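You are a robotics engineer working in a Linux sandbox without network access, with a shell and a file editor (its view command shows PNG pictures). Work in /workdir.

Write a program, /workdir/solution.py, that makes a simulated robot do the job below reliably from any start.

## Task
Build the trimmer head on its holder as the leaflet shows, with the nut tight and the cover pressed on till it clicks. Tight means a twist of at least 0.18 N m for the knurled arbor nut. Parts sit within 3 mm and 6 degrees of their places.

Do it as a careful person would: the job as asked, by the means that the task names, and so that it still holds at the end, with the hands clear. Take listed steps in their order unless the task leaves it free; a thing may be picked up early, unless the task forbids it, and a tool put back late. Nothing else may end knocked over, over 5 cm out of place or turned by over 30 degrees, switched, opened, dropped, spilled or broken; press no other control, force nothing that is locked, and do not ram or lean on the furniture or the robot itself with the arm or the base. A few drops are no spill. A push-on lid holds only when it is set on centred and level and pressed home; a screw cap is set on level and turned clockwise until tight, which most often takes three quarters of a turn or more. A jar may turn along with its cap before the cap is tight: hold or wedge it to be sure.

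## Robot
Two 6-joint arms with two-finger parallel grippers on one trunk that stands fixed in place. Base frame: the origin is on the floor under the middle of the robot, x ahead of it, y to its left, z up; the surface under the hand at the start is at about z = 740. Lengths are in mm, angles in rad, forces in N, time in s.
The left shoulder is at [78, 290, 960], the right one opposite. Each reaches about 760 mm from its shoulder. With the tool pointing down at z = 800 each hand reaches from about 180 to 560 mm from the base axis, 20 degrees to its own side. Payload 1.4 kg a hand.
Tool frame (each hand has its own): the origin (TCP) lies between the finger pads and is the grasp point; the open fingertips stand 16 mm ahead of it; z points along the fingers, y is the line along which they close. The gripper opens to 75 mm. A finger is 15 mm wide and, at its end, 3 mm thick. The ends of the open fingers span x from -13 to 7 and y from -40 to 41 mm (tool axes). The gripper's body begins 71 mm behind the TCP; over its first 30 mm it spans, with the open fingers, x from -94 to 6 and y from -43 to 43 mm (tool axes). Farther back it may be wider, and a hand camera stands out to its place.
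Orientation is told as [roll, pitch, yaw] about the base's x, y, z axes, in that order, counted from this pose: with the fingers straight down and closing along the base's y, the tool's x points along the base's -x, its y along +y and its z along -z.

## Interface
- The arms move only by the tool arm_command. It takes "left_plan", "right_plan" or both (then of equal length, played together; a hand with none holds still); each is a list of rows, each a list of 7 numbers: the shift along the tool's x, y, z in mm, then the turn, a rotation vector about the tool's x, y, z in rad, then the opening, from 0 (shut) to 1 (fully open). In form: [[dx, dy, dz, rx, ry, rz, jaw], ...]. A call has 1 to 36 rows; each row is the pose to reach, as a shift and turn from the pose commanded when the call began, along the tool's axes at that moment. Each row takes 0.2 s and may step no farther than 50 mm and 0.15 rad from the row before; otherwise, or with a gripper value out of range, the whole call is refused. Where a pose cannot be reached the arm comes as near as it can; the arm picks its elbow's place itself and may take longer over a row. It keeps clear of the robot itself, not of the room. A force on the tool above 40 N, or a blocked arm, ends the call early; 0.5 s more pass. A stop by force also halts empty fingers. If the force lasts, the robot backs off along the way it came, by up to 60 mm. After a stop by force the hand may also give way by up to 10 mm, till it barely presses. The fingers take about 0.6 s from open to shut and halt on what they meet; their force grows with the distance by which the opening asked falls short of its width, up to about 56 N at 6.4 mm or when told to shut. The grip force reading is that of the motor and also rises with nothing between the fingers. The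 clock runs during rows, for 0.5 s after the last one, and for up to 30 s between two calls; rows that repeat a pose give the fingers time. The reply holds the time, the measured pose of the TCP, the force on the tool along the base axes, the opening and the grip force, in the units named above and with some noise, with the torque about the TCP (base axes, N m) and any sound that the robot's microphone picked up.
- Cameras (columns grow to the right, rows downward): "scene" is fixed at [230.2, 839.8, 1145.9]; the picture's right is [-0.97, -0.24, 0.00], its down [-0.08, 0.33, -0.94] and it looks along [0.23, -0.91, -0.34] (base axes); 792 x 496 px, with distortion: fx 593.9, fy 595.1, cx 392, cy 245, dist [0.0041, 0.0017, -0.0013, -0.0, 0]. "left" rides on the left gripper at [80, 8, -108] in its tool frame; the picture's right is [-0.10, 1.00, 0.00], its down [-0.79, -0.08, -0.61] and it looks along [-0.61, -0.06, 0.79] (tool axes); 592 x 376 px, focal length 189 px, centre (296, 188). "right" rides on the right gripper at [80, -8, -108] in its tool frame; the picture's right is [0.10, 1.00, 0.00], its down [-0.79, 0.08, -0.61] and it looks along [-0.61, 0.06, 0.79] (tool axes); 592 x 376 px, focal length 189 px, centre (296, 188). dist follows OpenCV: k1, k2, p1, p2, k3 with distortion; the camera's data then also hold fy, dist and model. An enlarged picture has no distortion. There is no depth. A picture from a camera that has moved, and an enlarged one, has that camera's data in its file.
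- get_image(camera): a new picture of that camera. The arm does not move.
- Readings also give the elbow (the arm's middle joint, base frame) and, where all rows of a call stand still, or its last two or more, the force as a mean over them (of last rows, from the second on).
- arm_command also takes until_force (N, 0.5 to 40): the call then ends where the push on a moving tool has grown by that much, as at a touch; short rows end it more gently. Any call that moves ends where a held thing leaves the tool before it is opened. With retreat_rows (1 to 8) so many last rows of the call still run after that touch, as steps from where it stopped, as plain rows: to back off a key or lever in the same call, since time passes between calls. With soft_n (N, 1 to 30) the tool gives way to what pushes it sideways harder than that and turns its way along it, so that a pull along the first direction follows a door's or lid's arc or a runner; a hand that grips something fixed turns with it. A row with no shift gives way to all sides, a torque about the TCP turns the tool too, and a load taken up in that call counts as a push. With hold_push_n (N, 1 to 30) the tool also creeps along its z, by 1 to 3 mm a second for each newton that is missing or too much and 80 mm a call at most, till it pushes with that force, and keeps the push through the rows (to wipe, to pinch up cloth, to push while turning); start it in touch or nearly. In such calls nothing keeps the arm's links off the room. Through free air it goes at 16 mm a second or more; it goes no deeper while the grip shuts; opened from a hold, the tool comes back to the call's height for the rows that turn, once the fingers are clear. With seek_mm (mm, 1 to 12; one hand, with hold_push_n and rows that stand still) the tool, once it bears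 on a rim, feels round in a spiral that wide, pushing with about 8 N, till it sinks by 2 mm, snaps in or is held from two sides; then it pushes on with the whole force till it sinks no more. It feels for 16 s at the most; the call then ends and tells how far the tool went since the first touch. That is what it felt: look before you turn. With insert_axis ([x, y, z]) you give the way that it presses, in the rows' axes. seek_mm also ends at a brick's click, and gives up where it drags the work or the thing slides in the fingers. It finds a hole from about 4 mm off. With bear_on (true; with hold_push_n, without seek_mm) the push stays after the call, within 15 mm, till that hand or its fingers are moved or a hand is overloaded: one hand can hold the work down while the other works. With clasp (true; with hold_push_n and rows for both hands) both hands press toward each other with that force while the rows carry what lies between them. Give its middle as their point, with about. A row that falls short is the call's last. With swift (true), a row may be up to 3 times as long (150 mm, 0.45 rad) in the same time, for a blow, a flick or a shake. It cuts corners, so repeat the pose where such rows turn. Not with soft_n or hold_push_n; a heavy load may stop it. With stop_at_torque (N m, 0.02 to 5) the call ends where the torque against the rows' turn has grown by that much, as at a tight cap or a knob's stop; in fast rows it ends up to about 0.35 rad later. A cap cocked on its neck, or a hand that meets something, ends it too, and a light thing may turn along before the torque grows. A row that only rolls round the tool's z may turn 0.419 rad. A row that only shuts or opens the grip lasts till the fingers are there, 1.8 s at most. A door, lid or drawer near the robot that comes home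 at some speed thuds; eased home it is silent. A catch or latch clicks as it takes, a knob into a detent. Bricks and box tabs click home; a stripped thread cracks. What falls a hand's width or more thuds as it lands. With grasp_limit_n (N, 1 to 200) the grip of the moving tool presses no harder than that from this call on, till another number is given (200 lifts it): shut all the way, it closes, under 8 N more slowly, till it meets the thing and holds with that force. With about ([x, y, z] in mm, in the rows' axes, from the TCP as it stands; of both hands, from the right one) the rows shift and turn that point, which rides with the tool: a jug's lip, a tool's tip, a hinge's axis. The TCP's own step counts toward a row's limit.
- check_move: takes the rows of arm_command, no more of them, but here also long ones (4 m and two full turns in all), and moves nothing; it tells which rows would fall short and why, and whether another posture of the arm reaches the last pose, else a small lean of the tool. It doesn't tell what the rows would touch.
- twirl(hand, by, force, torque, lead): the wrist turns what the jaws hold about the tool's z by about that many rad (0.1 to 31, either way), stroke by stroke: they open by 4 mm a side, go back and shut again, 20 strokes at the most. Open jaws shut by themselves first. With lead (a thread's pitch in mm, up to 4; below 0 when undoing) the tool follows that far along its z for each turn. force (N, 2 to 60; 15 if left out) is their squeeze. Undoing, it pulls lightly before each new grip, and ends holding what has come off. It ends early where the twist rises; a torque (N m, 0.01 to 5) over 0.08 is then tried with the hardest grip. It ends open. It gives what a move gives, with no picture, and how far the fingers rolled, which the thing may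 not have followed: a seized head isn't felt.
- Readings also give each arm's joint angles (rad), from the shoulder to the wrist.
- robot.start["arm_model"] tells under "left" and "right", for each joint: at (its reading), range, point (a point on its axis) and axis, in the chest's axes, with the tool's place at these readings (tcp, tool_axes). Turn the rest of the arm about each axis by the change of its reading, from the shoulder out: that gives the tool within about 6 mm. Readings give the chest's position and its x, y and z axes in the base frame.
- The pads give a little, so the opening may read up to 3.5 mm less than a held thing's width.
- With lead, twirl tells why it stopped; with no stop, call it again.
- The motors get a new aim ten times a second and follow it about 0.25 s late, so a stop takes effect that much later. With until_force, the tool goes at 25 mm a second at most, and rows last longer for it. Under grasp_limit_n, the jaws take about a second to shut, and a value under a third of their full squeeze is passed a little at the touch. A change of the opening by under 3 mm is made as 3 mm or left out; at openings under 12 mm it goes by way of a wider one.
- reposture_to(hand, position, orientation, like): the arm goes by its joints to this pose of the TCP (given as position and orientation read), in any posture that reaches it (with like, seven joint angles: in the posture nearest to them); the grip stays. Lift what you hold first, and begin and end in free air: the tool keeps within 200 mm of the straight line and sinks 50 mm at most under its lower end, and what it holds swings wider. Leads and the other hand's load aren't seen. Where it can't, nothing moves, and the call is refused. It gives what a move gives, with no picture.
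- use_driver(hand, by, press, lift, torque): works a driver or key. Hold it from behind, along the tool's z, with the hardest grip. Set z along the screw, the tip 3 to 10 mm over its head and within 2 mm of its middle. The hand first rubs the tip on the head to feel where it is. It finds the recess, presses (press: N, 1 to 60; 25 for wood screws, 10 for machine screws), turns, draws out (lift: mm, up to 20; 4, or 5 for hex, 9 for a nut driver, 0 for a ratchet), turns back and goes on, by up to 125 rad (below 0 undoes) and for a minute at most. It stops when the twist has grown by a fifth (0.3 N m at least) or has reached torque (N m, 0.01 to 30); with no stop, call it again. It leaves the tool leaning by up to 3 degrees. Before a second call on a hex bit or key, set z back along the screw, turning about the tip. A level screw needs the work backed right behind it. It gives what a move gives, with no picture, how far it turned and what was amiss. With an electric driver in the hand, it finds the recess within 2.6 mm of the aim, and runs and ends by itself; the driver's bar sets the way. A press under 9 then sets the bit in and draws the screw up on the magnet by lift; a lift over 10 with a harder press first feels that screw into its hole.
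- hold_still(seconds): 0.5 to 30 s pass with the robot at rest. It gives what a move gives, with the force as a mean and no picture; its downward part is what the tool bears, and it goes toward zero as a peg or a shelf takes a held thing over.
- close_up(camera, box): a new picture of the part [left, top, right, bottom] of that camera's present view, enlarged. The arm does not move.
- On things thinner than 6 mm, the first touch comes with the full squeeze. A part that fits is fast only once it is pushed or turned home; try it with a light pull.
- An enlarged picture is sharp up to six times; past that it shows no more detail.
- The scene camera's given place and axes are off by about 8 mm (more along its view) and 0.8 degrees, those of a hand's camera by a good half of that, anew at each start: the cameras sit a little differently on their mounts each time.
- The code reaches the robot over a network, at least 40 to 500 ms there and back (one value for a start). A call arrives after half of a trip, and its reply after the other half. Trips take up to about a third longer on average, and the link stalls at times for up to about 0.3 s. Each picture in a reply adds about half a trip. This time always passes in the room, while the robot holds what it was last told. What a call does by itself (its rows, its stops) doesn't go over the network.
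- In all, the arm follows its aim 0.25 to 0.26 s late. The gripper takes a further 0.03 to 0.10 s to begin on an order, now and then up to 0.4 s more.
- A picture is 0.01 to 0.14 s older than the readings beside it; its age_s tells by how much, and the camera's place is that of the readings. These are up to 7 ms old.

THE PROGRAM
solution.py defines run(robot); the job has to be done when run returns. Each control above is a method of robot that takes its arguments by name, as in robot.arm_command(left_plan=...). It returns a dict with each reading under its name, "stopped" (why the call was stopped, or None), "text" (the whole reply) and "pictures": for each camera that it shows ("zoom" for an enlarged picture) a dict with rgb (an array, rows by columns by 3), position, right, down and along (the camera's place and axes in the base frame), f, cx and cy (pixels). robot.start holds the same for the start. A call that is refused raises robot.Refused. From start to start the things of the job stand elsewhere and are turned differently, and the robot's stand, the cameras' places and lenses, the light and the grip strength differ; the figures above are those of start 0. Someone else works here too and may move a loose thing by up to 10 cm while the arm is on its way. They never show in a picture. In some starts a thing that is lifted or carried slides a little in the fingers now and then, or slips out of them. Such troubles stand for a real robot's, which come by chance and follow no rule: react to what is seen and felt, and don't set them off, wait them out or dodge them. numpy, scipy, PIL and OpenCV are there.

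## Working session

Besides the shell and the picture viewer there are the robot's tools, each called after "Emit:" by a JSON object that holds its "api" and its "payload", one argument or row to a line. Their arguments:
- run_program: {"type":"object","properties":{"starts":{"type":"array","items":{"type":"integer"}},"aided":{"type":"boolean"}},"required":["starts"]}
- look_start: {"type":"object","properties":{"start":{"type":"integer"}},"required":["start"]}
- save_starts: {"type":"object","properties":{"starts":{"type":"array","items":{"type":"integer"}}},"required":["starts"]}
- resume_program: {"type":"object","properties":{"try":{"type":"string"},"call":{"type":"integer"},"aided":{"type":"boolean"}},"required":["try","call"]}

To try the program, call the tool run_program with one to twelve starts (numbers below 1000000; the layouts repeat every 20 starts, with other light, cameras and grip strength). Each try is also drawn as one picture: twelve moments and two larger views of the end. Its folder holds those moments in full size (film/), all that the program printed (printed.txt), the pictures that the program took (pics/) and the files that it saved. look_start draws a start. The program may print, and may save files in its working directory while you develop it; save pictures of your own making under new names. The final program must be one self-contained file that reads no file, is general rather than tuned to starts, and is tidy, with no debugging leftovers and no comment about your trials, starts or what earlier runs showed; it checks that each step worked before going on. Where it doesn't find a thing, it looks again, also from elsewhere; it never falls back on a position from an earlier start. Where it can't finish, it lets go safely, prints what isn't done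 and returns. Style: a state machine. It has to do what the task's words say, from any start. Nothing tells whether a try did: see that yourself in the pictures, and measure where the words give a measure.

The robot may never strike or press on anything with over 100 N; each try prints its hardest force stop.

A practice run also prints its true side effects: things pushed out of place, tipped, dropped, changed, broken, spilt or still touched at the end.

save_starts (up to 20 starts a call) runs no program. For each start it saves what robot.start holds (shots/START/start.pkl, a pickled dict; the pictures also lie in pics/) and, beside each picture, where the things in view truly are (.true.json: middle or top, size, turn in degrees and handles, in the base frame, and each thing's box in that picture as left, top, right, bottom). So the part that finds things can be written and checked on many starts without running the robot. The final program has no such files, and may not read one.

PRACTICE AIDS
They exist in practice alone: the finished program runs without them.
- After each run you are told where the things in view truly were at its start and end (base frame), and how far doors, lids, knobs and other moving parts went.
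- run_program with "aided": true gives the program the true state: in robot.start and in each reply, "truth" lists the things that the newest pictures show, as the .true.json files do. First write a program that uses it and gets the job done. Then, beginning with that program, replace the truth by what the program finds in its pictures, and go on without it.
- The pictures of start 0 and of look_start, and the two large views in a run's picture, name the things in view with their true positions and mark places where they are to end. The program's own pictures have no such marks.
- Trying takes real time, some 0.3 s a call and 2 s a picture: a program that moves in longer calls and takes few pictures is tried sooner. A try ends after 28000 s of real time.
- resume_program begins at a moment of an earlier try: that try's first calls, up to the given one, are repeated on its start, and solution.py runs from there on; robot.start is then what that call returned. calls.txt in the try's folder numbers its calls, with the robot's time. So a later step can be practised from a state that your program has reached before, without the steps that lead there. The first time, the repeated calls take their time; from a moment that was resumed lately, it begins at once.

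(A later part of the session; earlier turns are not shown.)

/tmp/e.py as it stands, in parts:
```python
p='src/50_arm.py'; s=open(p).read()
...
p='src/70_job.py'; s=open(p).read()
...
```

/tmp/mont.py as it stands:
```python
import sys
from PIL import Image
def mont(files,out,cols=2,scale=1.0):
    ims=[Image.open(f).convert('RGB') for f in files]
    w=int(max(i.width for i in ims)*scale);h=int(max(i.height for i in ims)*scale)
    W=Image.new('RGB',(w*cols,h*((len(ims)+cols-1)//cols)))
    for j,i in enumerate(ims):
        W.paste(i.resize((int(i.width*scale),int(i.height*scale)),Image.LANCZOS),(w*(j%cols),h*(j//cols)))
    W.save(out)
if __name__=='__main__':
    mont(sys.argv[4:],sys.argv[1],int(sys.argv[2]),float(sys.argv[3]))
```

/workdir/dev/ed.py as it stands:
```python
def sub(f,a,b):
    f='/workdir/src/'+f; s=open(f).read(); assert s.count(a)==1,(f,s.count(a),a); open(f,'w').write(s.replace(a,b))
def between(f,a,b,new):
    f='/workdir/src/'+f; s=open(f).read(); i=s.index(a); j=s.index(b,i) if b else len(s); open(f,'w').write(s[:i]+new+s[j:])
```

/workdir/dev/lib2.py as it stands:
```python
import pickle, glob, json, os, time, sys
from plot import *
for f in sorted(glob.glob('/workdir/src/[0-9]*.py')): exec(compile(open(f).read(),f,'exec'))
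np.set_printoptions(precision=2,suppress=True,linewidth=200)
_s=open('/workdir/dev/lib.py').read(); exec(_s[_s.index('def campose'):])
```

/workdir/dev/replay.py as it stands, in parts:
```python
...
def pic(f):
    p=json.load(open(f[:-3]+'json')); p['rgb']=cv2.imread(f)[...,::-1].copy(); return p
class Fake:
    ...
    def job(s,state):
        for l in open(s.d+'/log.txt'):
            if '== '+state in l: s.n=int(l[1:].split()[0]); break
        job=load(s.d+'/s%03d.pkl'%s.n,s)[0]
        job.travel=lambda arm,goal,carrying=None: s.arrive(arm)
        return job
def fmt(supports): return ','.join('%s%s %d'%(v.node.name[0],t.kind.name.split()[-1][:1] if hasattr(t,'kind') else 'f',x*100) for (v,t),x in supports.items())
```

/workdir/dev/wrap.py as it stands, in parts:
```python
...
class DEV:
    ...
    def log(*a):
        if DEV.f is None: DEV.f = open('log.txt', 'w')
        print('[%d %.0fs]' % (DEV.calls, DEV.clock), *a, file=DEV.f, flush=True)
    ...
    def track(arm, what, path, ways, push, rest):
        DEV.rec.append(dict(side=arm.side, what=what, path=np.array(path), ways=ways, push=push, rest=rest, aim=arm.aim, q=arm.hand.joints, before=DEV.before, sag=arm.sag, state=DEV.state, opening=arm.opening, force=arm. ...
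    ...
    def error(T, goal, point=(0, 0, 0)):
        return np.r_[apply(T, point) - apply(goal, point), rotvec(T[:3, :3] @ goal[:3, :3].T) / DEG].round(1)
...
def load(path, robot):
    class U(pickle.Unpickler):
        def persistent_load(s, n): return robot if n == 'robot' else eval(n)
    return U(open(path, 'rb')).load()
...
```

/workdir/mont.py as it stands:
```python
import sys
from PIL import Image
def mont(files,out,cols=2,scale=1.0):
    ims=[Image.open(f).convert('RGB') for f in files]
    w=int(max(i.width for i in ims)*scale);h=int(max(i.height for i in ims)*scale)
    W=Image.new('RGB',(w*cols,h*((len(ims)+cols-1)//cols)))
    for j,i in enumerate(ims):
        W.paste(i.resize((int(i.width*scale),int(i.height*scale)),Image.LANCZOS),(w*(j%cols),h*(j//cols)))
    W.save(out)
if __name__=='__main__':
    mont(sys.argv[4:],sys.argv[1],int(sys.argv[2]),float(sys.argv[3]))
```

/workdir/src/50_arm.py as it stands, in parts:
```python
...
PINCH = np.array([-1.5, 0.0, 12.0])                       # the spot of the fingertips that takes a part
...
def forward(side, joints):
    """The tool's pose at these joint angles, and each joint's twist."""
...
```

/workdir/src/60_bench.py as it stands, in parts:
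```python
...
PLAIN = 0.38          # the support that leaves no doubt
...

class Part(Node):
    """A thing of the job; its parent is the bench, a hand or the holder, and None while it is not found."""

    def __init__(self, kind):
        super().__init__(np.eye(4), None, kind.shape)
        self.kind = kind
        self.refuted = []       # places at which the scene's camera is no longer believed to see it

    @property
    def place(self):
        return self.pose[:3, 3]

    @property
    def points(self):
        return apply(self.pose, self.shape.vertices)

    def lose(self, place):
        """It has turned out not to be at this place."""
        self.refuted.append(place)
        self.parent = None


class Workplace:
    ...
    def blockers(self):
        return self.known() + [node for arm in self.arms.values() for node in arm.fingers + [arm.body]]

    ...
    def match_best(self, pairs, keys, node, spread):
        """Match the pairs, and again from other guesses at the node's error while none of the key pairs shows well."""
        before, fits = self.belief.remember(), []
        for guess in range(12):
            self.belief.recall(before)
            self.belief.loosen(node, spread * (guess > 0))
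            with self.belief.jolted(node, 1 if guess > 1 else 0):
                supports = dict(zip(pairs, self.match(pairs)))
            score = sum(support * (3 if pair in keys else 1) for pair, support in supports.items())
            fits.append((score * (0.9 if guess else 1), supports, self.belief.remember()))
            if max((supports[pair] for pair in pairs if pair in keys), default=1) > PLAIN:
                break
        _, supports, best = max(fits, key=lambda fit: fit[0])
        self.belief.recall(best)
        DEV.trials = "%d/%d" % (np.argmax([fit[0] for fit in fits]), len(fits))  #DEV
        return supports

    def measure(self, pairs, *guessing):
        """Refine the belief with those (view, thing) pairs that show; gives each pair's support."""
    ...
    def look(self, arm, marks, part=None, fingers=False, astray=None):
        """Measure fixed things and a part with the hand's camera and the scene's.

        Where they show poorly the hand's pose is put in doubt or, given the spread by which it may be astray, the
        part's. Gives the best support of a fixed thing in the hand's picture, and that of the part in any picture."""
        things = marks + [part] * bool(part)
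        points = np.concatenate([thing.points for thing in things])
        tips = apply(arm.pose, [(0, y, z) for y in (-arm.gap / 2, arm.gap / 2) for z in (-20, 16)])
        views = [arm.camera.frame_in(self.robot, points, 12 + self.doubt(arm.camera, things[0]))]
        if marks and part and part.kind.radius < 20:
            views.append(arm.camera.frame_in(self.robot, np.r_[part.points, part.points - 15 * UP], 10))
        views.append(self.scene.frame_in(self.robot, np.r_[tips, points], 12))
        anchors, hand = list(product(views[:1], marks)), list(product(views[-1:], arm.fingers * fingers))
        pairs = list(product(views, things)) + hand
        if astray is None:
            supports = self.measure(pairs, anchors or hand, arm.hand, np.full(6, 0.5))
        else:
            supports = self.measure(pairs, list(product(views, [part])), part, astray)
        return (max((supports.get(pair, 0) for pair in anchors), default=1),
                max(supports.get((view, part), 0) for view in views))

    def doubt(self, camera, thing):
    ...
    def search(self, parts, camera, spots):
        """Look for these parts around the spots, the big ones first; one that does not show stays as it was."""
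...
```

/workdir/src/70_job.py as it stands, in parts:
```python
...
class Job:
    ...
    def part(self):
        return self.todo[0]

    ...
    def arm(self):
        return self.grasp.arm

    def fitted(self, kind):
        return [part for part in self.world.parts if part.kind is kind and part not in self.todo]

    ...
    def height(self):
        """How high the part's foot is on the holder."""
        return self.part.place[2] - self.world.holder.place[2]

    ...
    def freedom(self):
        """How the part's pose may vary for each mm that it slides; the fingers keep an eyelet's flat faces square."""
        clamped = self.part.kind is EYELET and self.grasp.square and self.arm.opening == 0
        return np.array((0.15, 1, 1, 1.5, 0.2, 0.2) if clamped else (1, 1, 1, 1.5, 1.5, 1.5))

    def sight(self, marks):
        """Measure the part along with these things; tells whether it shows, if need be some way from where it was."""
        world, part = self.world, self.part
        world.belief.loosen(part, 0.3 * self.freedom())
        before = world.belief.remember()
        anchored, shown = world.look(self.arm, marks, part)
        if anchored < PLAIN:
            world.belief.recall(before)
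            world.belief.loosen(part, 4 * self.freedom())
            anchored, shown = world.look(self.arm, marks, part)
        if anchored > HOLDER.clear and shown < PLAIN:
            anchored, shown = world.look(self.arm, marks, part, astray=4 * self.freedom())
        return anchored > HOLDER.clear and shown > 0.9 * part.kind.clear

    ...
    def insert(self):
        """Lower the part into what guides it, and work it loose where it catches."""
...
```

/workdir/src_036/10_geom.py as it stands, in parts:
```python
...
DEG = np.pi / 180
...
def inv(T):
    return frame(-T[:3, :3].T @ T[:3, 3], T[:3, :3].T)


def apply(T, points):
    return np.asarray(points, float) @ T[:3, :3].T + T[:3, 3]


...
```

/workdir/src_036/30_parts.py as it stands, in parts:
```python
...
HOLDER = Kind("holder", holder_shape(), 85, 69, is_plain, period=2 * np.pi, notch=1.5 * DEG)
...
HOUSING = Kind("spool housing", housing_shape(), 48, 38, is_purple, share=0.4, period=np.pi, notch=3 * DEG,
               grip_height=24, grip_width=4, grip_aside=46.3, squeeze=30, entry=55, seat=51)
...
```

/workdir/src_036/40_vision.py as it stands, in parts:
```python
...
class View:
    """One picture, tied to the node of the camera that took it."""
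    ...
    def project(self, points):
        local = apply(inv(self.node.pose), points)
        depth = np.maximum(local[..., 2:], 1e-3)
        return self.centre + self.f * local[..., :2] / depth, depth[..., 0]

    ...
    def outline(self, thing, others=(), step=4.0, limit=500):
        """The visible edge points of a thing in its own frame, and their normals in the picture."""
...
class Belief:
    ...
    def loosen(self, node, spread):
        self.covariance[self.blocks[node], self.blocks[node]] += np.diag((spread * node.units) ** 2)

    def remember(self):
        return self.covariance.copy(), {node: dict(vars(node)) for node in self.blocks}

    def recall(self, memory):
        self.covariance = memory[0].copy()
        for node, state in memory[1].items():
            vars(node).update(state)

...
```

```bash
cd /workdir && awk '/== carry:eyelet/{n++} n==2,/== check:eyelet/' runs/037_start227/log.txt | awk '{print} /== check:eyelet/{exit}' | grep -v "guess\|settle" | cut -c1-130
```

```text
[328 751s] == carry:eyelet
[333 756s]   v062 0/1 l:hold 50,hous 43,eyel 41 | l:hous 50,eyel 45 | s:hold 50,hous 49,eyel 59
[333 756s] watch h 106.6 [1.43 0.06] tilt 0.8 [ 4.15 -2.58  0.09]
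[333 756s] == align:eyelet
[339 767s]   v063 0/1 l:hold 50,hous 43,eyel 31 | l:hous 48,eyel 29 | s:hold 49,hous 48,eyel 43
[339 767s] watch h 95.2 [ 1.06 -0.08] tilt 0.2 [-0.8  0.5 -0.9]
[344 777s]   v064 0/1 l:hold 50,hous 43,eyel 26 | l:hous 49,eyel 28 | s:hold 49,hous 48,eyel 45
[344 777s] watch h 94.3 [ 1.   -1.31] tilt 0.3 [-2.2  1.1 -0.2]
[344 777s] == insert:eyelet
[345 781s] sunk h 91.6 2.3 [-2.93  1.81  1.78]
[346 787s] wiggled h 91.3 4.0 [-1.3   1.02  1.76]
[349 787s]   v065 0/1 l:hold 49,hous 47,eyel 25 | l:hous 52,eyel 28 | s:hold 49,hous 49,eyel 43
[349 787s] watch h 92.2 [ 4.21 -1.9 ] tilt 0.3 [-1.3   1.02  1.76]
[349 787s] == lift_off:eyelet
[353 790s]   v066 0/1 l:hold 50,hous 45,eyel 27 | l:hous 52,eyel 27 | s:hold 50,hous 48,eyel 43
[353 790s] watch h 97.8 [ 2.48 -0.81] tilt 0.8 [-0.06  0.32 -1.35]
[353 790s] == align:eyelet
[357 793s]   v067 0/1 l:hold 49,hous 44,eyel 28 | l:hous 50,eyel 28 | s:hold 49,hous 48,eyel 46
[357 793s] watch h 96.6 [ 1.75 -0.75] tilt 0.2 [ 4.4  -2.32  0.16]
[357 793s] == insert:eyelet
[358 798s] sunk h 85.3 0.3 [-2.17  1.41  0.26]
[359 799s] lower h 75.6 0.6 [ 2.51 -1.38  0.28]
[360 801s] lower h 70.0 0.4 [ 0.21 -0.2   2.06]
[361 803s] lower h 70.0 0.4 [ 0.54 -0.85  2.75]
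[362 808s] wiggled h 69.9 0.2 [0.31 0.16 3.28]
[365 808s]   v068 0/1 l:hold 51,hous 45,eyel 24 | l:hold 18,hous 50,eyel 20 | s:hold 47,hous 45,eyel 36
[368 808s]   v069 0/1 l:hold 51,hous 45,eyel 26 | l:hold 16,hous 50,eyel 20 | s:hold 47,hous 44,eyel 39
[368 808s] watch h 70.9 [ 0.29 -0.22] tilt 0.5 [0.31 0.16 3.28]
[368 808s] == press:eyelet
[369 817s] pressed h 70.4 0.3 [-1.49  0.67  5.97] False
[374 820s]   v070 0/1 l:hold 50,hous 45,eyel 26 | l:hold 14,hous 51,eyel 20 | s:hold 47,hous 45,eyel 37
[377 820s]   v071 0/1 l:hold 50,hous 45,eyel 24 | l:hold 15,hous 50,eyel 20 | s:hold 47,hous 44,eyel 38
[377 820s] watch h 70.8 [ 0.26 -0.21] tilt 0.9 [ 0.24 -0.82  0.39]
[378 829s] pressed h 68.1 2.0 [-0.48  0.32 11.16] False
[383 832s]   v072 0/1 l:hold 51,hous 45,eyel 26 | l:hold 20,hous 50,eyel 21 | s:hold 47,hous 45,eyel 38
[383 832s] watch h 70.8 [ 0.25 -0.14] tilt 1.0 [ 1.83 -1.37  1.46]
[384 839s] pressed h 66.4 4.1 [ 0.27 -0.21 18.07] False
[389 842s]   v073 0/1 l:hold 51,hous 44,eyel 31 | l:hold 22,hous 47,eyel 19 | s:hold 47,hous 46,eyel 39
[389 842s] watch h 71.2 [ 0.07 -0.01] tilt 1.1 [-3.02  2.29 -0.68]
[390 850s] pressed h 63.5 7.8 [-0.29 -0.07 23.76] False
[395 854s]   v074 0/1 l:hold 52,hous 46,eyel 25 | l:hold 18,hous 47,eyel 22 | s:hold 47,hous 45,eyel 30
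[398 854s]   v075 0/1 l:hold 51,hous 45,eyel 25 | l:hold 15,hous 47,eyel 24 | s:hold 47,hous 44,eyel 39
[398 854s] watch h 70.8 [0.32 0.31] tilt 0.9 [-2.52  1.53  0.11]
[398 854s] == lift_off:eyelet
[402 859s]   v076 0/1 l:hold 49,hous 44,eyel 29 | l:hous 51,eyel 17 | s:hold 48,hous 48,eyel 46
[402 859s] watch h 94.7 [-1.09  0.69] tilt 1.1 [-1.51  0.64 -1.91]
[402 859s] == align:eyelet
[409 874s]   v077 0/1 l:hold 48,hous 45,eyel 30 | l:hous 50,eyel 25 | s:hold 48,hous 48,eyel 43
[409 874s] watch h 92.6 [1.45 1.02] tilt 0.1 [ 1.  -0.7 -0.5]
[414 883s]   v078 0/1 l:hold 49,hous 46,eyel 31 | l:hous 52,eyel 28 | s:hold 49,hous 48,eyel 40
[414 883s] watch h 93.4 [-0.   -1.68] tilt 0.2 [-0.8  0.  -0.9]
[418 889s]   v079 0/1 l:hold 49,hous 43,eyel 28 | l:hous 51,eyel 28 | s:hold 49,hous 48,eyel 42
[418 889s] watch h 96.1 [2.11 0.08] tilt 0.1 [ 1.6 -0.8  0.3]
[423 899s]   v080 0/1 l:hold 49,hous 45,eyel 31 | l:hous 52,eyel 28 | s:hold 49,hous 48,eyel 45
[423 899s] watch h 97.2 [ 2.21 -0.76] tilt 0.4 [-1.7  2.  -1.1]
[423 899s] == insert:eyelet
[424 903s] sunk h 92.4 2.4 [-2.5   1.82  2.3 ]
[425 909s] wiggled h 92.3 2.2 [ 0.44 -0.2   2.06]
[428 909s]   v081 0/1 l:hold 48,hous 46,eyel 25 | l:hous 52,eyel 28 | s:hold 49,hous 47,eyel 41
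[428 909s] watch h 92.7 [2.6 0.1] tilt 0.6 [ 0.44 -0.2   2.06]
[428 909s] == lift_off:eyelet
[432 912s]   v082 0/1 l:hold 50,hous 45,eyel 28 | l:hous 52,eyel 28 | s:hold 50,hous 49,eyel 45
[432 912s] watch h 96.4 [0.26 1.57] tilt 0.9 [-0.62  0.69 -1.97]
[432 912s] == align:eyelet
[440 931s]   v083 0/1 l:hold 48,hous 45,eyel 28 | l:hous 53,eyel 29 | s:hold 49,hous 48,eyel 44
[440 931s] watch h 94.7 [ 1.06 -1.75] tilt 0.1 [ 1.2 -0.6 -0.1]
[445 941s]   v084 0/1 l:hold 49,hous 45,eyel 30 | l:hous 51,eyel 27 | s:hold 50,hous 48,eyel 44
[445 941s] watch h 94.1 [ 0.39 -0.69] tilt 0.3 [-1.   1.2 -0.6]
[445 941s] == insert:eyelet
[446 945s] sunk h 88.8 0.5 [ 0.25 -0.22  0.63]
[447 951s] wiggled h 86.0 1.0 [-0.56  0.81  0.39]
[448 952s] lower h 79.1 0.5 [ 2.05 -1.49  0.18]
[449 954s] lower h 70.9 0.4 [ 1.04 -0.76  1.1 ]
[450 956s] lower h 70.1 0.4 [ 0.18 -0.71  3.65]
[451 962s] wiggled h 70.1 0.7 [-2.7   1.9   1.41]
[454 962s]   v085 0/1 l:hold 51,hous 49,eyel 26 | l:hold 15,hous 48,eyel 23 | s:hold 47,hous 45,eyel 37
[457 962s]   v086 0/1 l:hold 50,hous 46,eyel 28 | l:hold 18,hous 48,eyel 24 | s:hold 47,hous 44,eyel 39
[457 962s] watch h 70.8 [-0.03  0.25] tilt 0.7 [-2.7   1.9   1.41]
[457 962s] == press:eyelet
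[458 970s] pressed h 70.3 1.0 [-1.17  0.65  5.15] False
[463 973s]   v087 0/1 l:hold 51,hous 46,eyel 29 | l:hold 17,hous 47,eyel 21 | s:hold 47,hous 46,eyel 36
[466 973s]   v088 0/1 l:hold 51,hous 47,eyel 28 | l:hold 20,hous 48,eyel 22 | s:hold 47,hous 46,eyel 38
[466 973s] watch h 71.1 [-0.16  0.27] tilt 0.9 [ 0.04  0.11 -0.2 ]
[467 982s] pressed h 68.4 2.5 [ 0.29 -0.06 10.12] False
[472 984s]   v089 0/1 l:hold 51,hous 47,eyel 27 | l:hold 17,hous 46,eyel 23 | s:hold 47,hous 45,eyel 38
[472 984s] watch h 70.8 [-0.19  0.28] tilt 1.1 [ 0.6  -0.09 -0.53]
[473 992s] pressed h 66.3 4.8 [-1.24  1.04 16.76] False
[478 995s]   v090 0/1 l:hold 51,hous 43,eyel 18 | l:hold 14,hous 51,eyel 13 | s:hold 48,hous 46,eyel 33
[481 995s]   v091 1/2 l:hold 51,hous 45,eyel 30 | l:hold 15,hous 49,eyel 36 | s:hold 47,hous 46,eyel 46
[481 995s] watch h 71.4 [ 0.42 -0.1 ] tilt 0.7 [-0.34  0.65 -0.13]
[482 1005s] pressed h 60.1 8.1 [-0.74  0.21 20.73] False
[487 1009s]   v092 0/1 l:hold 51,hous 46,eyel 30 | l:hold 19,hous 43,eyel 34 | s:hold 47,hous 47,eyel 43
[487 1009s] watch h 67.2 [-0.21  0.02] tilt 0.7 [ 1.82 -1.03  0.15]
[487 1009s] == release:eyelet
[492 1014s]   v093 0/1 l:hold 50,hous 46,eyel 30 | l:hold 27,hous 44,eyel 36 | s:hold 50,hous 47,eyel 44
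[492 1014s] watch h 67.2 [-0.15  0.05] tilt 0.6 [-0.68  0.61 -1.66]
[492 1014s] == check:eyelet
```

```bash
cd /workdir && grep -A8 "plan line" runs/037_start227/log.txt | grep "plan\|grip\|gap\|hand" | cut -c1-120;  grep "in hand" runs/037_start227/log.txt; python mont.py /tmp/m.jpg 1 0.9 runs/037_start227/v075.jpg runs/037_start227/v092.jpg
```

```text
[269 662s] plan line eyelet left [ 2.7 24.9 43.   0.   0.  -0.5]
[275 670s] plan line eyelet left [ 1.1 23.6 43.   0.   0.  -0.5]
[280 681s] grip error [ 0.6  0.2  0.7 -0.1 -0.1 -0.1] [0.1 0.8 0.8]
[282 684s] gap 9.0 [-0.79  0.23  0.08]
[285 686s] in hand [ 0.1  0.4 -0.8 -0.1  0.   0. ] 9.0
[312 724s] plan line eyelet left [ 2.5 32.7 34.   0.   0.   1.7]
[317 731s] plan line eyelet left [ 0.9 31.6 34.   0.   0.   1.8]
[323 746s] grip error [-0.2 -0.5 -0.5 -0.2  0.  -0.1] [-0.5  0.2  0. ]
[325 749s] gap 9.0 [-2.42  0.98  0.24]
[328 751s] in hand [-0.1  0.6 -0.4 -0.5  1.1 -0. ] 9.0
[49 140s] in hand [-0.1  0.6  0.4 -0.  -0.1  0.3] 53.8
[89 207s] in hand [-2.9  3.1 -0.   0.2 -0.2  4.2] 4.1
[126 268s] in hand [ 0.5 -0.3  0.8  0.3  0.   0.4] 26.0
[285 686s] in hand [ 0.1  0.4 -0.8 -0.1  0.   0. ] 9.0
[328 751s] in hand [-0.1  0.6 -0.4 -0.5  1.1 -0. ] 9.0
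[509 1038s] in hand [-0.7  1.6  2.1  0.7  0.7  0.6] 21.4
[558 1130s] in hand [-0.8  0.2 -0.5  0.1  0.1 -0. ] 39.1
[592 1185s] in hand [-0.4  0.4 -0.6  0.   0.3 -0. ] 52.0
```

View /tmp/m.jpg

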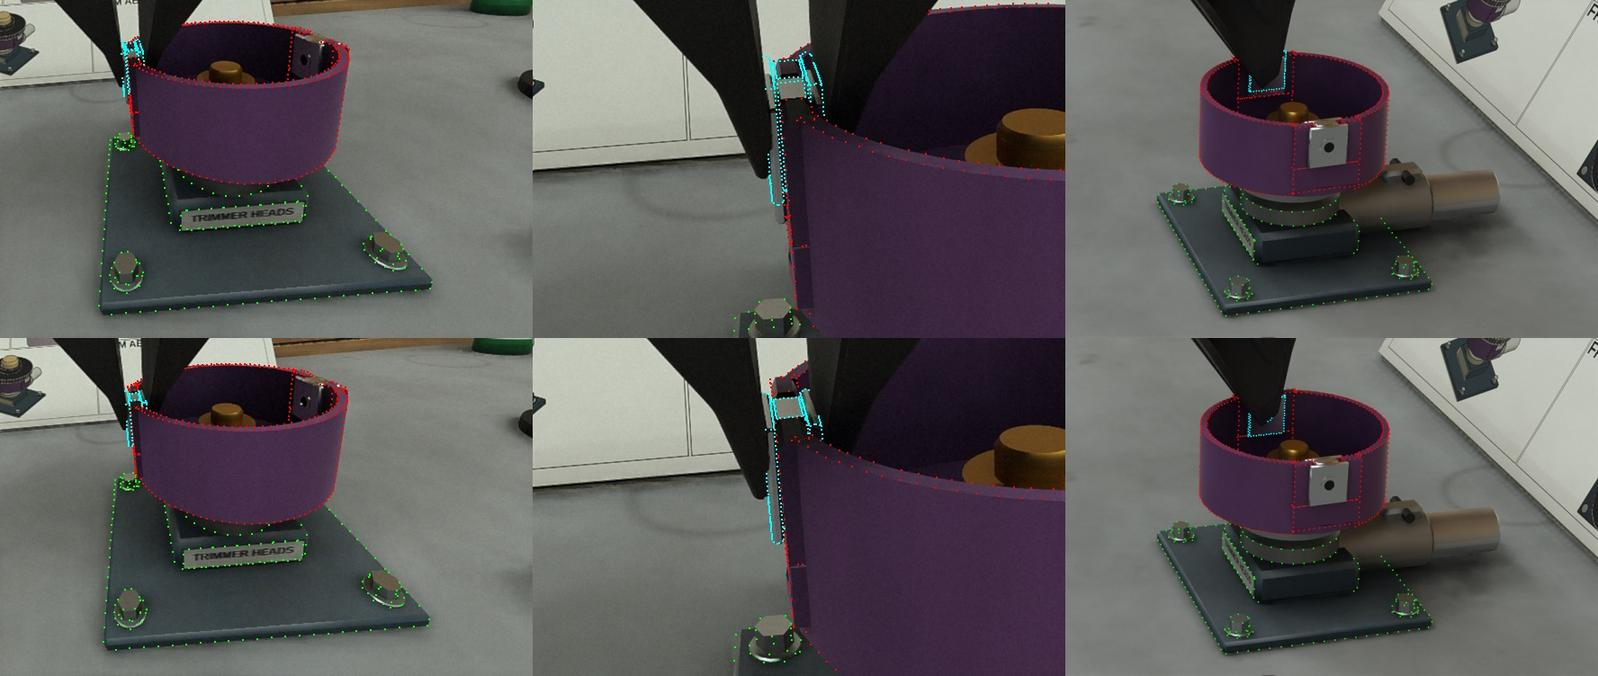

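```bash
cd /workdir && PYTHONPATH=dev python - <<'EOF'
from ed import *
sub('60_bench.py',"""            if max((supports[pair] for pair in pairs if pair in keys), default=1) > PLAIN:
                break
""","""            if are_plain(keys, supports):
                break
""")
sub('60_bench.py',"while none of the key pairs shows well.","while the key pairs show poorly.")
sub('60_bench.py',"""class Part(Node):""","""def are_plain(pairs, supports):
    \"\"\"Whether those of the (view, thing) pairs that were measured show well on the whole.\"\"\"
    return sum(supports[pair] - PLAIN for pair in pairs if pair in supports) >= 0


class Part(Node):""")
sub('60_bench.py',"""        Where they show poorly the hand's pose is put in doubt or, given the spread by which it may be astray, the
""","""        Where they show poorly the hand's pose is put in doubt and, given the spread by which it may be astray, the
""")
sub('60_bench.py',"""        pairs = list(product(views, things)) + hand
        if astray is None:
            supports = self.measure(pairs, anchors or hand, arm.hand, np.full(6, 0.5))
        else:
            supports = self.measure(pairs, list(product(views, [part])), part, astray)
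        return (max((supports.get(pair, 0) for pair in anchors), default=1),
                max(supports.get((view, part), 0) for view in views))
""","""        pairs, own = list(product(views, things)) + hand, list(product(views, [part]))
        supports = self.measure(pairs, anchors or hand, arm.hand, np.full(6, 0.5))
        if astray is not None and not are_plain(own, supports):
            supports = self.measure(pairs, own, part, astray)
        return [max((supports.get(pair, 0) for pair in group), default=1) for group in (anchors, own)]
""")
between('70_job.py',"        world.belief.loosen(part, 0.3 * self.freedom())","        return anchored > HOLDER.clear and shown","""        before = world.belief.remember()
        for slide in (0.3, 4):
            world.belief.recall(before)
            world.belief.loosen(part, slide * self.freedom())
            anchored, shown = world.look(self.arm, marks, part, astray=4 * self.freedom())
            if anchored > PLAIN:
                break
""")
EOF
grep -A14 "def sight(self" src/70_job.py
cat > dev/t58.py <<'EOF'
# redo the looks at the ends of states
import os; os.environ['OMP_NUM_THREADS']='1'; os.environ['OPENBLAS_NUM_THREADS']='1'
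exec(open('/workdir/dev/replay.py').read())
cv2.setNumThreads(1)
from multiprocessing import Pool
def one(a):
    d,call,n,marks,state=a
    F=Fake(d); job=load(F.d+'/s%03d.pkl'%call,F)[0]; w=job.world; k=[0]
    if not job.grasp: return
    def close_up(camera,box): k[0]+=1; return {'pictures':{'zoom':pic(F.zooms[call-n+1+(k[0]-1)%n])}}
    F.close_up=close_up; LOG.clear(); t0=time.process_time(); H0=job.arm.pose; P0=inv(H0)@job.part.pose
    job.sight(([w.holder]+job.fitted(HOUSING))*marks); e=DEV.error(H0@inv(job.arm.pose)@job.part.pose,H0@P0)
    return len(LOG),np.abs(e[:3]).max(),time.process_time()-t0,' '.join([d[-12:],str(call),state]+[fmt({p:s for p,s in x.items() if p[1] is job.part})+' =>' for x in LOG]+[DEV.trials,str(e),'h %.1f'%job.height()])
if __name__=='__main__':
    jobs=[]
    for d in sorted(glob.glob('/workdir/runs/%s_*'%sys.argv[1])):
        last='x'; seen=set()
        for l in open(d+'/log.txt'):
            if re.search(r' v\d\d\d \d+/',l): last=l
            if re.search('== (%s)'%sys.argv[2],l) and last.split()[0]==l.split()[0] and l.split()[0] not in seen and d[-12:]!='036_start218':
                seen.add(l.split()[0]); marks='hold' in last
                jobs.append((d,int(l[1:].split()[0]),2+(l.split(':')[-1].strip() in('nut','eyelet','spring') and marks),marks,l.split()[-1]))
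    with Pool(2) as p: R=[r for r in p.map(one,jobs,1) if r]
    print(len(R),'looks; second',sum(r[0]>1 for r in R),'time',np.mean([r[2] for r in R]))
    for r in R:
        if r[1]>1: print(r[3])
EOF
timeout 570 python dev/t58.py "03[67]" "(carry|align|insert|press|release|lift_off):eyelet"
```

```text
    def sight(self, marks):
        """Measure the part along with these things; tells whether it shows, if need be some way from where it was."""
        world, part = self.world, self.part
        before = world.belief.remember()
        for slide in (0.3, 4):
            world.belief.recall(before)
            world.belief.loosen(part, slide * self.freedom())
            anchored, shown = world.look(self.arm, marks, part, astray=4 * self.freedom())
            if anchored > PLAIN:
                break
        return anchored > HOLDER.clear and shown > 0.9 * part.kind.clear

    def watch(self):
        """Measure the part against the holder."""
        if not self.sight([self.world.holder] + self.fitted(HOUSING)):
198 looks; second 27 time 0.431175610161616
036_start201 311 align:eyelet le 34,le 39,se 35 => le 44,le 53,se 45 => 1/2 [-0.2 -0.  -2.7 -0.1  1.  -0.1] h 108.1
036_start211 423 insert:eyelet le 33,le 36,se 39 => le 44,le 44,se 61 => 1/2 [-0.1 -0.  -2.1 -0.   0.6 -0.3] h 93.2
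037_start227 344 insert:eyelet le 26,le 28,se 46 => le 39,le 42,se 55 => 1/2 [-0.1 -0.  -2.9 -0.2  0.3 -0.1] h 91.4
037_start227 349 lift_off:eyelet le 26,le 28,se 42 => le 36,le 41,se 56 => 1/2 [-0.  -0.  -3.  -0.2  0.3 -0.1] h 89.1
037_start227 353 align:eyelet le 26,le 28,se 43 => le 43,le 44,se 57 => 1/2 [-0.  -0.  -3.6 -0.1 -0.  -0.1] h 94.2
037_start227 357 insert:eyelet le 28,le 28,se 48 => le 42,le 41,se 60 => 1/2 [ 0.1 -0.  -3.7 -0.  -0.  -0.2] h 92.9
037_start227 368 press:eyelet le 25,le 20,se 39 => le 35,le 29,se 49 => 1/2 [ 0.1 -0.1 -3.6 -0.4 -0.5 -0.4] h 67.3
037_start227 398 lift_off:eyelet le 24,le 26,se 40 => le 41,le 38,se 46 => 1/2 [ 0.1 -0.1 -3.6 -0.9 -0.7  0.4] h 67.2
037_start227 402 align:eyelet le 29,le 24,se 46 => le 43,le 35,se 61 => 1/2 [ 0.1 -0.2 -3.5 -0.4 -0.9 -0.6] h 91.2
037_start227 423 insert:eyelet le 30,le 29,se 46 => le 41,le 39,se 57 => 1/2 [ 0.2  0.1 -3.6  0.2 -0.7  0.1] h 93.7
037_start227 428 lift_off:eyelet le 26,le 27,se 41 => le 36,le 35,se 53 => 1/2 [ 0.2 -0.  -3.6 -0.1 -0.4 -0.4] h 89.1
037_start227 432 align:eyelet le 28,le 28,se 46 => le 43,le 40,se 60 => 1/2 [ 0.1  0.2 -3.6  0.4 -0.5  0.2] h 92.8
037_start227 445 insert:eyelet le 30,le 27,se 44 => le 43,le 38,se 56 => 1/2 [ 0.2  0.1 -3.5  0.3 -0.7 -0.1] h 90.5
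037_start227 457 press:eyelet le 27,le 24,se 40 => le 41,le 35,se 51 => 2/3 [ 0.1 -0.1 -3.5 -1.  -0.8 -0.7] h 67.3
```

```bash
cd /workdir && timeout 570 python dev/t58.py "03[67]" "(carry|align|insert|press|release|lift_off|tighten|start_thread):(cup|housing|nut|spool|cover)|check:"; timeout 300 python dev/t58.py "037" "(carry|align|insert|press|release|lift_off):spring"
```

```text
529 looks; second 8 time 0.42602382446124754
036_start211 583 align:cover rc 23,sc 60 => 2/12 [ 1.  -0.2 -2.7  0.2  0.2 -0.6] h 127.9
55 looks; second 40 time 4.196921112618182
```

```bash
cd /workdir && awk '/== tighten:nut/,/== release:nut/' runs/037_start224/log.txt | cut -c1-120; awk '/== tighten:nut/,/== release:nut/' runs/037_start237/log.txt | cut -c1-120 | tail -9
```

```text
[261 686s] == tighten:nut
[262 690s]   wind [-3.6  3.5 -5.5  0.3  0.7  0.7] [3.47 1.62 0.44] 0.05 41.1
[263 692s]   wind [-5.6  3.1 -6.7  0.2  1.   0.8] [ 2.81  1.69 -0.31] 0.03 41.1
[264 693s]   wind [-7.6  2.1 -9.  -0.3  2.1  0.8] [ 2.79  1.75 -0.01] 0.0 41.1
[265 695s]   wind [-6.4  1.2 -9.4 -0.4  1.6  0.6] [ 3.61  2.28 -0.34] 0.03 41.1
[266 697s]   wind [-4.2  0.2 -9.3 -0.6  0.9  0.6] [ 2.47  0.96 -0.83] 0.06 41.1
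[267 699s]   wind [-3.   0.8 -8.2 -0.7  1.   0.5] [1.61 0.14 0.33] 0.04 41.1
[268 701s]   wind [-2.4  0.1 -6.4 -0.2  0.8  0.4] [-1.81 -1.64 -0.21] 0.04 41.1
[269 703s]   wind [-0.7  1.7 -1.8 -0.1  0.2  0.5] [-3.01 -2.6   0.51] 0.05 41.1
[270 705s]   wind [-1.2  1.2 -1.   0.   0.3  0.6] [-3.49 -3.24  0.23] 0.05 41.1
[271 707s]   wind [-1.2  2.  -0.6  0.1  0.3  0.5] [-3.5  -3.31  0.16] 0.07 41.1
[272 709s]   wind [-1.   0.6 -0.6 -0.1  0.3  0.3] [-3.81 -3.85  0.05] 0.02 41.1
[274 716s]   wind [-1.3  0.9 -1.3 -0.1  0.4  0. ] [-5.35 -1.6  -0.27] -0.03 41.1
[277 721s]   wind [-9.   0.3 -5.1 -0.5  1.6  1.6] [ 0.74 -0.05  2.66] 0.06 26.2
[278 723s]   wind [-13.1  -1.1  -7.4  -1.3   2.5   1.3] [2.55 1.28 2.51] 0.06 26.4
[279 725s]   wind [-15.8  -1.7  -8.8  -1.5   3.2   1.5] [1.21 0.67 3.04] 0.04 26.4
[280 727s]   wind [-16.2  -1.9  -9.   -1.5   3.2   1.1] [0.44 0.53 3.21] 0.07 26.2
[281 728s]   wind [-16.   -2.5  -9.2  -1.5   3.4   1.2] [-0.43 -0.14  3.38] 0.04 26.2
[282 730s]   wind [-16.   -2.9  -9.4  -1.6   3.4   1.4] [-3.1  -2.05  3.3 ] 0.12 26.1
[283 732s]   wind [-14.7  -2.6 -10.1  -1.5   3.4   2.4] [-3.81 -2.97  0.5 ] 0.22 26.2
[284 734s]   wind [-12.3  -2.9  -9.6  -1.2   2.7   1.3] [-4.52 -3.2   1.4 ] 0.08 25.8
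[285 736s]   wind [-11.1  -3.3  -9.5  -1.4   3.3   2.5] [-2.11 -3.15  0.22] 0.35 25.9
[286 738s]   wind [-10.   -4.5  -9.5  -1.4   2.9   1.5] [-5.21 -5.85  0.09] 0.21 26.2
[287 740s]   wind [-6.3 -5.2 -7.4 -1.2  2.   1. ] [-4.85 -5.8   0.24] 0.18 25.9
[289 747s]   wind [ 0.2  1.2  0.5 -0.   0.   0.1] [-6.8  -2.28 -0.26] -0.02 40.9
[292 752s]   wind [-8.9  1.7 -4.4 -0.   1.4  2.4] [2.19 0.58 1.59] 0.19 26.2
[293 754s]   wind [-12.4   1.2  -7.   -0.7   2.1   1.9] [1.68 0.65 1.79] 0.04 26.1
[294 756s]   wind [-14.3   1.7  -8.4  -0.6   2.2   3. ] [2.35 0.55 2.45] 0.33 25.6
[295 758s]   wind [-12.9   1.7  -8.8  -0.9   2.5   2.4] [1.53 0.67 2.92] 0.24 26.2
[296 760s]   wind [-11.9   0.5  -8.8  -1.1   2.5   1.8] [-0.35  0.18  3.71] 0.1 25.9
[297 762s]   wind [-13.   -0.1  -9.4  -1.1   2.5   3.3] [-1.79 -1.39  0.2 ] 0.38 25.8
[297 762s] == release:nut
[276 730s]   wind [1.  1.1 0.1 0.2 0.  0.3] [-5.91  1.6   0.  ] 0.04 41.1
[278 738s]   wind [ 0.6  1.1 -0.8  0.2  0.  -0.1] [-4.32  4.   -0.2 ] -0.08 41.1
[281 743s]   wind [ 3.   1.3  1.7 -0.  -1.   1. ] [ 3.72 -3.5   2.26] 0.11 26.2
[282 745s]   wind [ 4.6  0.4  1.5 -0.1 -1.1  1.1] [ 3.53 -3.01  1.65] 0.05 25.6
[283 747s]   wind [ 5.  -0.6  1.1 -0.7 -1.   2.2] [ 3.57 -3.68  1.44] 0.31 25.9
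[284 749s]   wind [ 3.6 -1.2  0.9 -0.6 -0.4  1.4] [ 3.17 -3.28  1.69] 0.19 26.2
[285 751s]   wind [ 5.5 -2.7  1.1 -0.8 -0.8  0.5] [ 3.64 -2.76  1.2 ] -0.01 25.8
[286 753s]   wind [ 5.4 -4.   0.6 -0.7 -0.7  2. ] [ 0.14 -1.45  0.74] 0.39 25.8
[286 753s] == release:nut
```

```bash
cd /workdir && cat > dev/t59.py <<'EOF'
exec(open('/workdir/dev/replay.py').read())
tr=pickle.load(open('/workdir/runs/%s/track.pkl'%sys.argv[1],'rb'))
for r in tr:
    if r['state']=='tighten:nut':
        G=forward(r['side'],r['path'][-1])[0]; T=forward(r['side'],r['q'])[0]
        print(r['call'],r['side'],'yaw %.0f'%(np.arctan2(G[1,2],G[0,2])/DEG),r['opening'],'tool',(apply(inv(G)@T,PINCH)-PINCH).round(1),'q',r['q'].round(2),'q-path',((r['q']-r['path'][-1])*1000).round().astype(int),'aim-path',((r['aim']-r['path'][-1])*1000).round().astype(int))
EOF
python dev/t59.py 037_start224 | head -24
```

```text
262 right yaw 74 41.3 tool [0.5 5.6 6.7] q [ 0.46  1.06  0.93  0.65  1.06 -0.82] q-path [  7  14  -4   2 -12  -4] aim-path [11 -4  7 -7  4  4]
263 right yaw 65 41.3 tool [2.9 7.9 6.4] q [ 0.48  0.98  1.09  0.49  1.14 -0.63] q-path [  8  10   6  -1 -14  -2] aim-path [11 -4  7 -7  4  4]
264 right yaw 56 41.3 tool [7.2 9.3 6.3] q [ 0.5   0.94  1.17  0.4   1.24 -0.45] q-path [  7  22 -15  29 -15  -2] aim-path [11 -4  7 -7  4  4]
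265 right yaw 47 41.3 tool [8.5 7.3 5.8] q [ 0.52  0.91  1.25  0.3   1.35 -0.28] q-path [ 7 18 -4 14 -9 -2] aim-path [11 -4  7 -7  4  4]
266 right yaw 39 41.3 tool [8.5 4.4 5.5] q [ 0.54  0.89  1.29  0.24  1.48 -0.12] q-path [ 6 16  0  4 -3 -6] aim-path [11 -4  7 -7  4  4]
267 right yaw 30 41.3 tool [7.5 3.6 5.1] q [0.57 0.89 1.29 0.24 1.6  0.04] q-path [  6  20 -11  12  -2  -4] aim-path [11  8 -6  5  4  4]
268 right yaw 21 41.3 tool [6.3 2.1 3.5] q [0.59 0.89 1.28 0.25 1.71 0.21] q-path [ 2 12 -2  3 -9 -3] aim-path [ 11  16 -11   9   4   4]
269 right yaw 12 41.3 tool [2.2 3.1 0.8] q [0.62 0.9  1.23 0.3  1.83 0.37] q-path [ 5  6 -5  2 -4 -6] aim-path [ 11  16 -11   9   4   4]
270 right yaw 4 41.3 tool [ 2.3  2.4 -0.4] q [0.64 0.93 1.16 0.39 1.93 0.54] q-path [ 3  1  1 -1 -8 -7] aim-path [ 11  16 -11   9   4   4]
271 right yaw -5 41.3 tool [ 2.6  2.8 -1. ] q [0.66 0.99 1.04 0.53 2.03 0.73] q-path [ 4  2 -4  3 -8 -4] aim-path [ 11  16 -11   9   4   4]
272 right yaw -14 41.3 tool [ 2.2  1.  -0.9] q [0.67 1.07 0.88 0.71 2.11 0.92] q-path [ 4  1 -2  3 -3 -4] aim-path [ 11  16 -11   9   4   4]
274 right yaw 84 41.3 tool [1.2 0.7 0.9] q [ 0.44  1.16  0.7   0.88  1.   -1.02] q-path [-1  7 -9  8 -2  2] aim-path [ -2  16 -11   9 -10  -8]
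277 right yaw 74 0.0 tool [ 3.6 10.2  4. ] q [ 0.46  1.05  0.93  0.69  1.06 -0.84] q-path [  7  11  -9  38 -12 -22] aim-path [11  1 13  1  9  4]
278 right yaw 65 0.0 tool [ 8.5 13.3  3.1] q [ 0.48  0.98  1.08  0.54  1.15 -0.64] q-path [ 10   9  -4  51  -5 -15] aim-path [11  1 13  2  8  4]
279 right yaw 56 0.0 tool [12.7 14.2  1.7] q [ 0.5   0.93  1.18  0.43  1.24 -0.46] q-path [ 10   8  -3  61 -11 -15] aim-path [11  1 13  4  7  4]
280 right yaw 47 0.0 tool [14.9 12.5  0.2] q [ 0.52  0.89  1.26  0.34  1.35 -0.28] q-path [ 11   4   5  55 -10  -8] aim-path [11  1 14  5  6  4]
281 right yaw 39 0.0 tool [16.8  9.6 -1. ] q [ 0.55  0.88  1.29  0.3   1.47 -0.12] q-path [  9   5   0  61 -14  -7] aim-path [11  1 14  5  5  3]
282 right yaw 30 0.0 tool [18.2  6.6 -1.9] q [0.57 0.87 1.31 0.28 1.58 0.04] q-path [  9   3   4  58 -16 -11] aim-path [11 14  0 18  4  3]
283 right yaw 21 0.0 tool [18.5  3.6 -1.1] q [0.59 0.88 1.29 0.3  1.69 0.18] q-path [  5   6   3  52 -31 -27] aim-path [11 21 -4 21  3  3]
284 right yaw 12 0.0 tool [16.5  0.2 -0.4] q [0.62 0.9  1.25 0.34 1.82 0.36] q-path [  6   4  11  33 -18 -11] aim-path [11 21 -4 20  2  3]
285 right yaw 4 0.0 tool [15.5 -2.6  0.4] q [0.64 0.94 1.16 0.44 1.91 0.51] q-path [  1   9  -1  41 -34 -34] aim-path [11 21 -5 19  0  3]
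286 right yaw -5 0.0 tool [13.9 -5.7  1.5] q [0.65 1.   1.05 0.56 2.02 0.71] q-path [  1   8   6  32 -21 -22] aim-path [11 21 -5 18 -1  3]
287 right yaw -14 0.0 tool [ 8.6 -6.6  2.7] q [0.67 1.07 0.9  0.72 2.1  0.91] q-path [ -1   3  13  13 -12 -20] aim-path [11 21 -5 16 -2  3]
289 right yaw 84 41.3 tool [-0.2 -0.9 -0.4] q [ 0.44  1.16  0.7   0.88  1.   -1.03] q-path [ -1   7 -16  10   0  -1] aim-path [ -2  14  -9   7 -10  -9]
```

```bash
cd /workdir && grep -B28 "== tighten:nut" runs/037_start224/log.txt | cut -c1-130; cat > /tmp/x.py <<'EOF'
import sys; sys.path.insert(0,'/workdir/dev')
exec(open('/workdir/dev/replay.py').read())
d='/workdir/runs/037_start224'; f=Fake(d); job=f.job('tighten'); w=job.world; arm=job.arm; ims=[]
for k,cam in ((f.n-2,arm.camera),(f.n,w.scene)):
    v=View(pic(f.zooms[k]),cam); im=v.rgb.copy()
    for t in arm.fingers+[job.part]:
        for u,x in np.round(v.project(apply(t.pose,v.outline(t,w.blockers())[0]))[0]).astype(int): im[x:x+2,u:u+2]=(0,255,0)
    ims.append(cv2.resize(im if cam is w.scene else im[::-1,::-1],(790,500),interpolation=cv2.INTER_AREA))
cv2.imwrite('/tmp/m.jpg',np.hstack(ims)[...,::-1])
EOF
python /tmp/x.py
```

```text
[209 522s]   wind [-0.1  0.7  1.3  0.   0.1 -0.1] [-5.68 -1.81 -0.7 ] -0.04 40.9
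[211 530s]   wind [-2.3 -3.5 -5.2 -0.5  1.4  0.4] [-4.05 -4.48  0.28] 0.05 26.1
[213 537s]   wind [-1.   0.9  1.3  0.   0.1  0.1] [-5.71 -1.8  -0.09] -0.01 41.1
[215 545s]   wind [-1.7 -3.7 -2.1 -0.9  0.9  0.3] [-2.31 -3.51  0.25] 0.07 26.1
[217 553s]   wind [ 0.1  0.6  0.9  0.  -0.2  0.1] [-6.09 -2.54 -0.02] -0.04 41.1
[219 561s]   wind [-2.5 -3.6 -3.5 -0.8  1.1  0.7] [-3.92 -4.45 -0.2 ] 0.03 26.1
[221 569s]   wind [-0.2  1.3  1.  -0.1  0.   0.1] [-4.82 -1.7   0.09] -0.04 41.1
[224 569s]   v045 0/1 r:hold 41,hous 34,nut 51 | r:hous 24,nut 59 | s:hold 48,hous 33,nut 54
[224 569s] watch h 58.7 [0.08 0.08] tilt 0.2 [-4.82 -1.7   0.09]
[226 579s]   wind [-1.7 -4.3 -1.5 -0.6  0.8  0.4] [-3.69 -4.76  0.41] 0.06 25.9
[228 586s]   wind [ 0.   0.9  0.9  0.  -0.1  0. ] [-3.54 -1.18 -0.07] -0.03 40.9
[230 595s]   wind [-2.6 -4.1 -5.8 -0.4  1.2  0.5] [-2.08 -2.97  0.18] 0.05 26.1
[232 603s]   wind [-0.2  0.5 -0.2 -0.1  0.   0.2] [-5.51 -2.46 -0.42] -0.05 41.1
[234 610s]   wind [-2.3 -3.5 -6.5 -0.4  1.4  0.3] [-3.18 -3.98  0.03] 0.08 26.1
[236 618s]   wind [-0.7  0.5  0.1 -0.1 -0.2 -0. ] [-4.3  -1.48 -0.1 ] -0.05 41.1
[238 626s]   wind [-2.5 -3.8 -6.  -0.5  1.3  0.4] [-3.29 -4.48 -0.38] 0.07 26.1
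[240 634s]   wind [-0.5  1.1  0.6  0.   0.   0.1] [-2.5  -0.74 -0.26] -0.04 41.1
[242 642s]   wind [-2.7 -3.9 -2.  -0.9  0.8  0.7] [-2.88 -3.5   1.26] 0.06 25.9
[244 650s]   wind [-0.2  1.1 -0.2 -0.1  0.1  0.1] [-6.07 -2.23 -0.33] -0.04 40.9
[247 650s]   v046 0/2 r:hold 26,hous 36,nut 55 | r:hous 24,nut 56 | s:hold 48,hous 34,nut 52
[250 650s]   v047 0/2 r:hold 24,hous 32,nut 51 | r:hous 22,nut 56 | s:hold 48,hous 34,nut 52
[250 650s] watch h 56.0 [ 0.16 -0.41] tilt 0.3 [-6.07 -2.23 -0.33]
[252 662s]   wind [ 1.3 -2.3 -1.5  0.   0.1  0.1] [-3.67 -4.7   0.49] 0.04 26.1
[254 670s]   wind [-0.3  0.5  0.6 -0.2  0.1  0.1] [-4.33 -1.51  0.03] -0.02 41.1
[256 678s]   wind [ 0.7 -1.4 -2.6  0.2  0.5 -0. ] [-3.56 -4.63  0.07] 0.04 26.1
[258 686s]   wind [-0.2  1.9  1.5  0.2 -0.4  0.1] [-1.72 -0.74  0.7 ] -0.04 41.1
[261 686s]   v048 0/1 r:hold 46,hous 39,nut 58 | r:hous 33,nut 57 | s:hold 48,hous 20,nut 47
[261 686s] watch h 55.2 [ 0.03 -0.11] tilt 0.2 [-1.72 -0.74  0.7 ]
[261 686s] == tighten:nut
```

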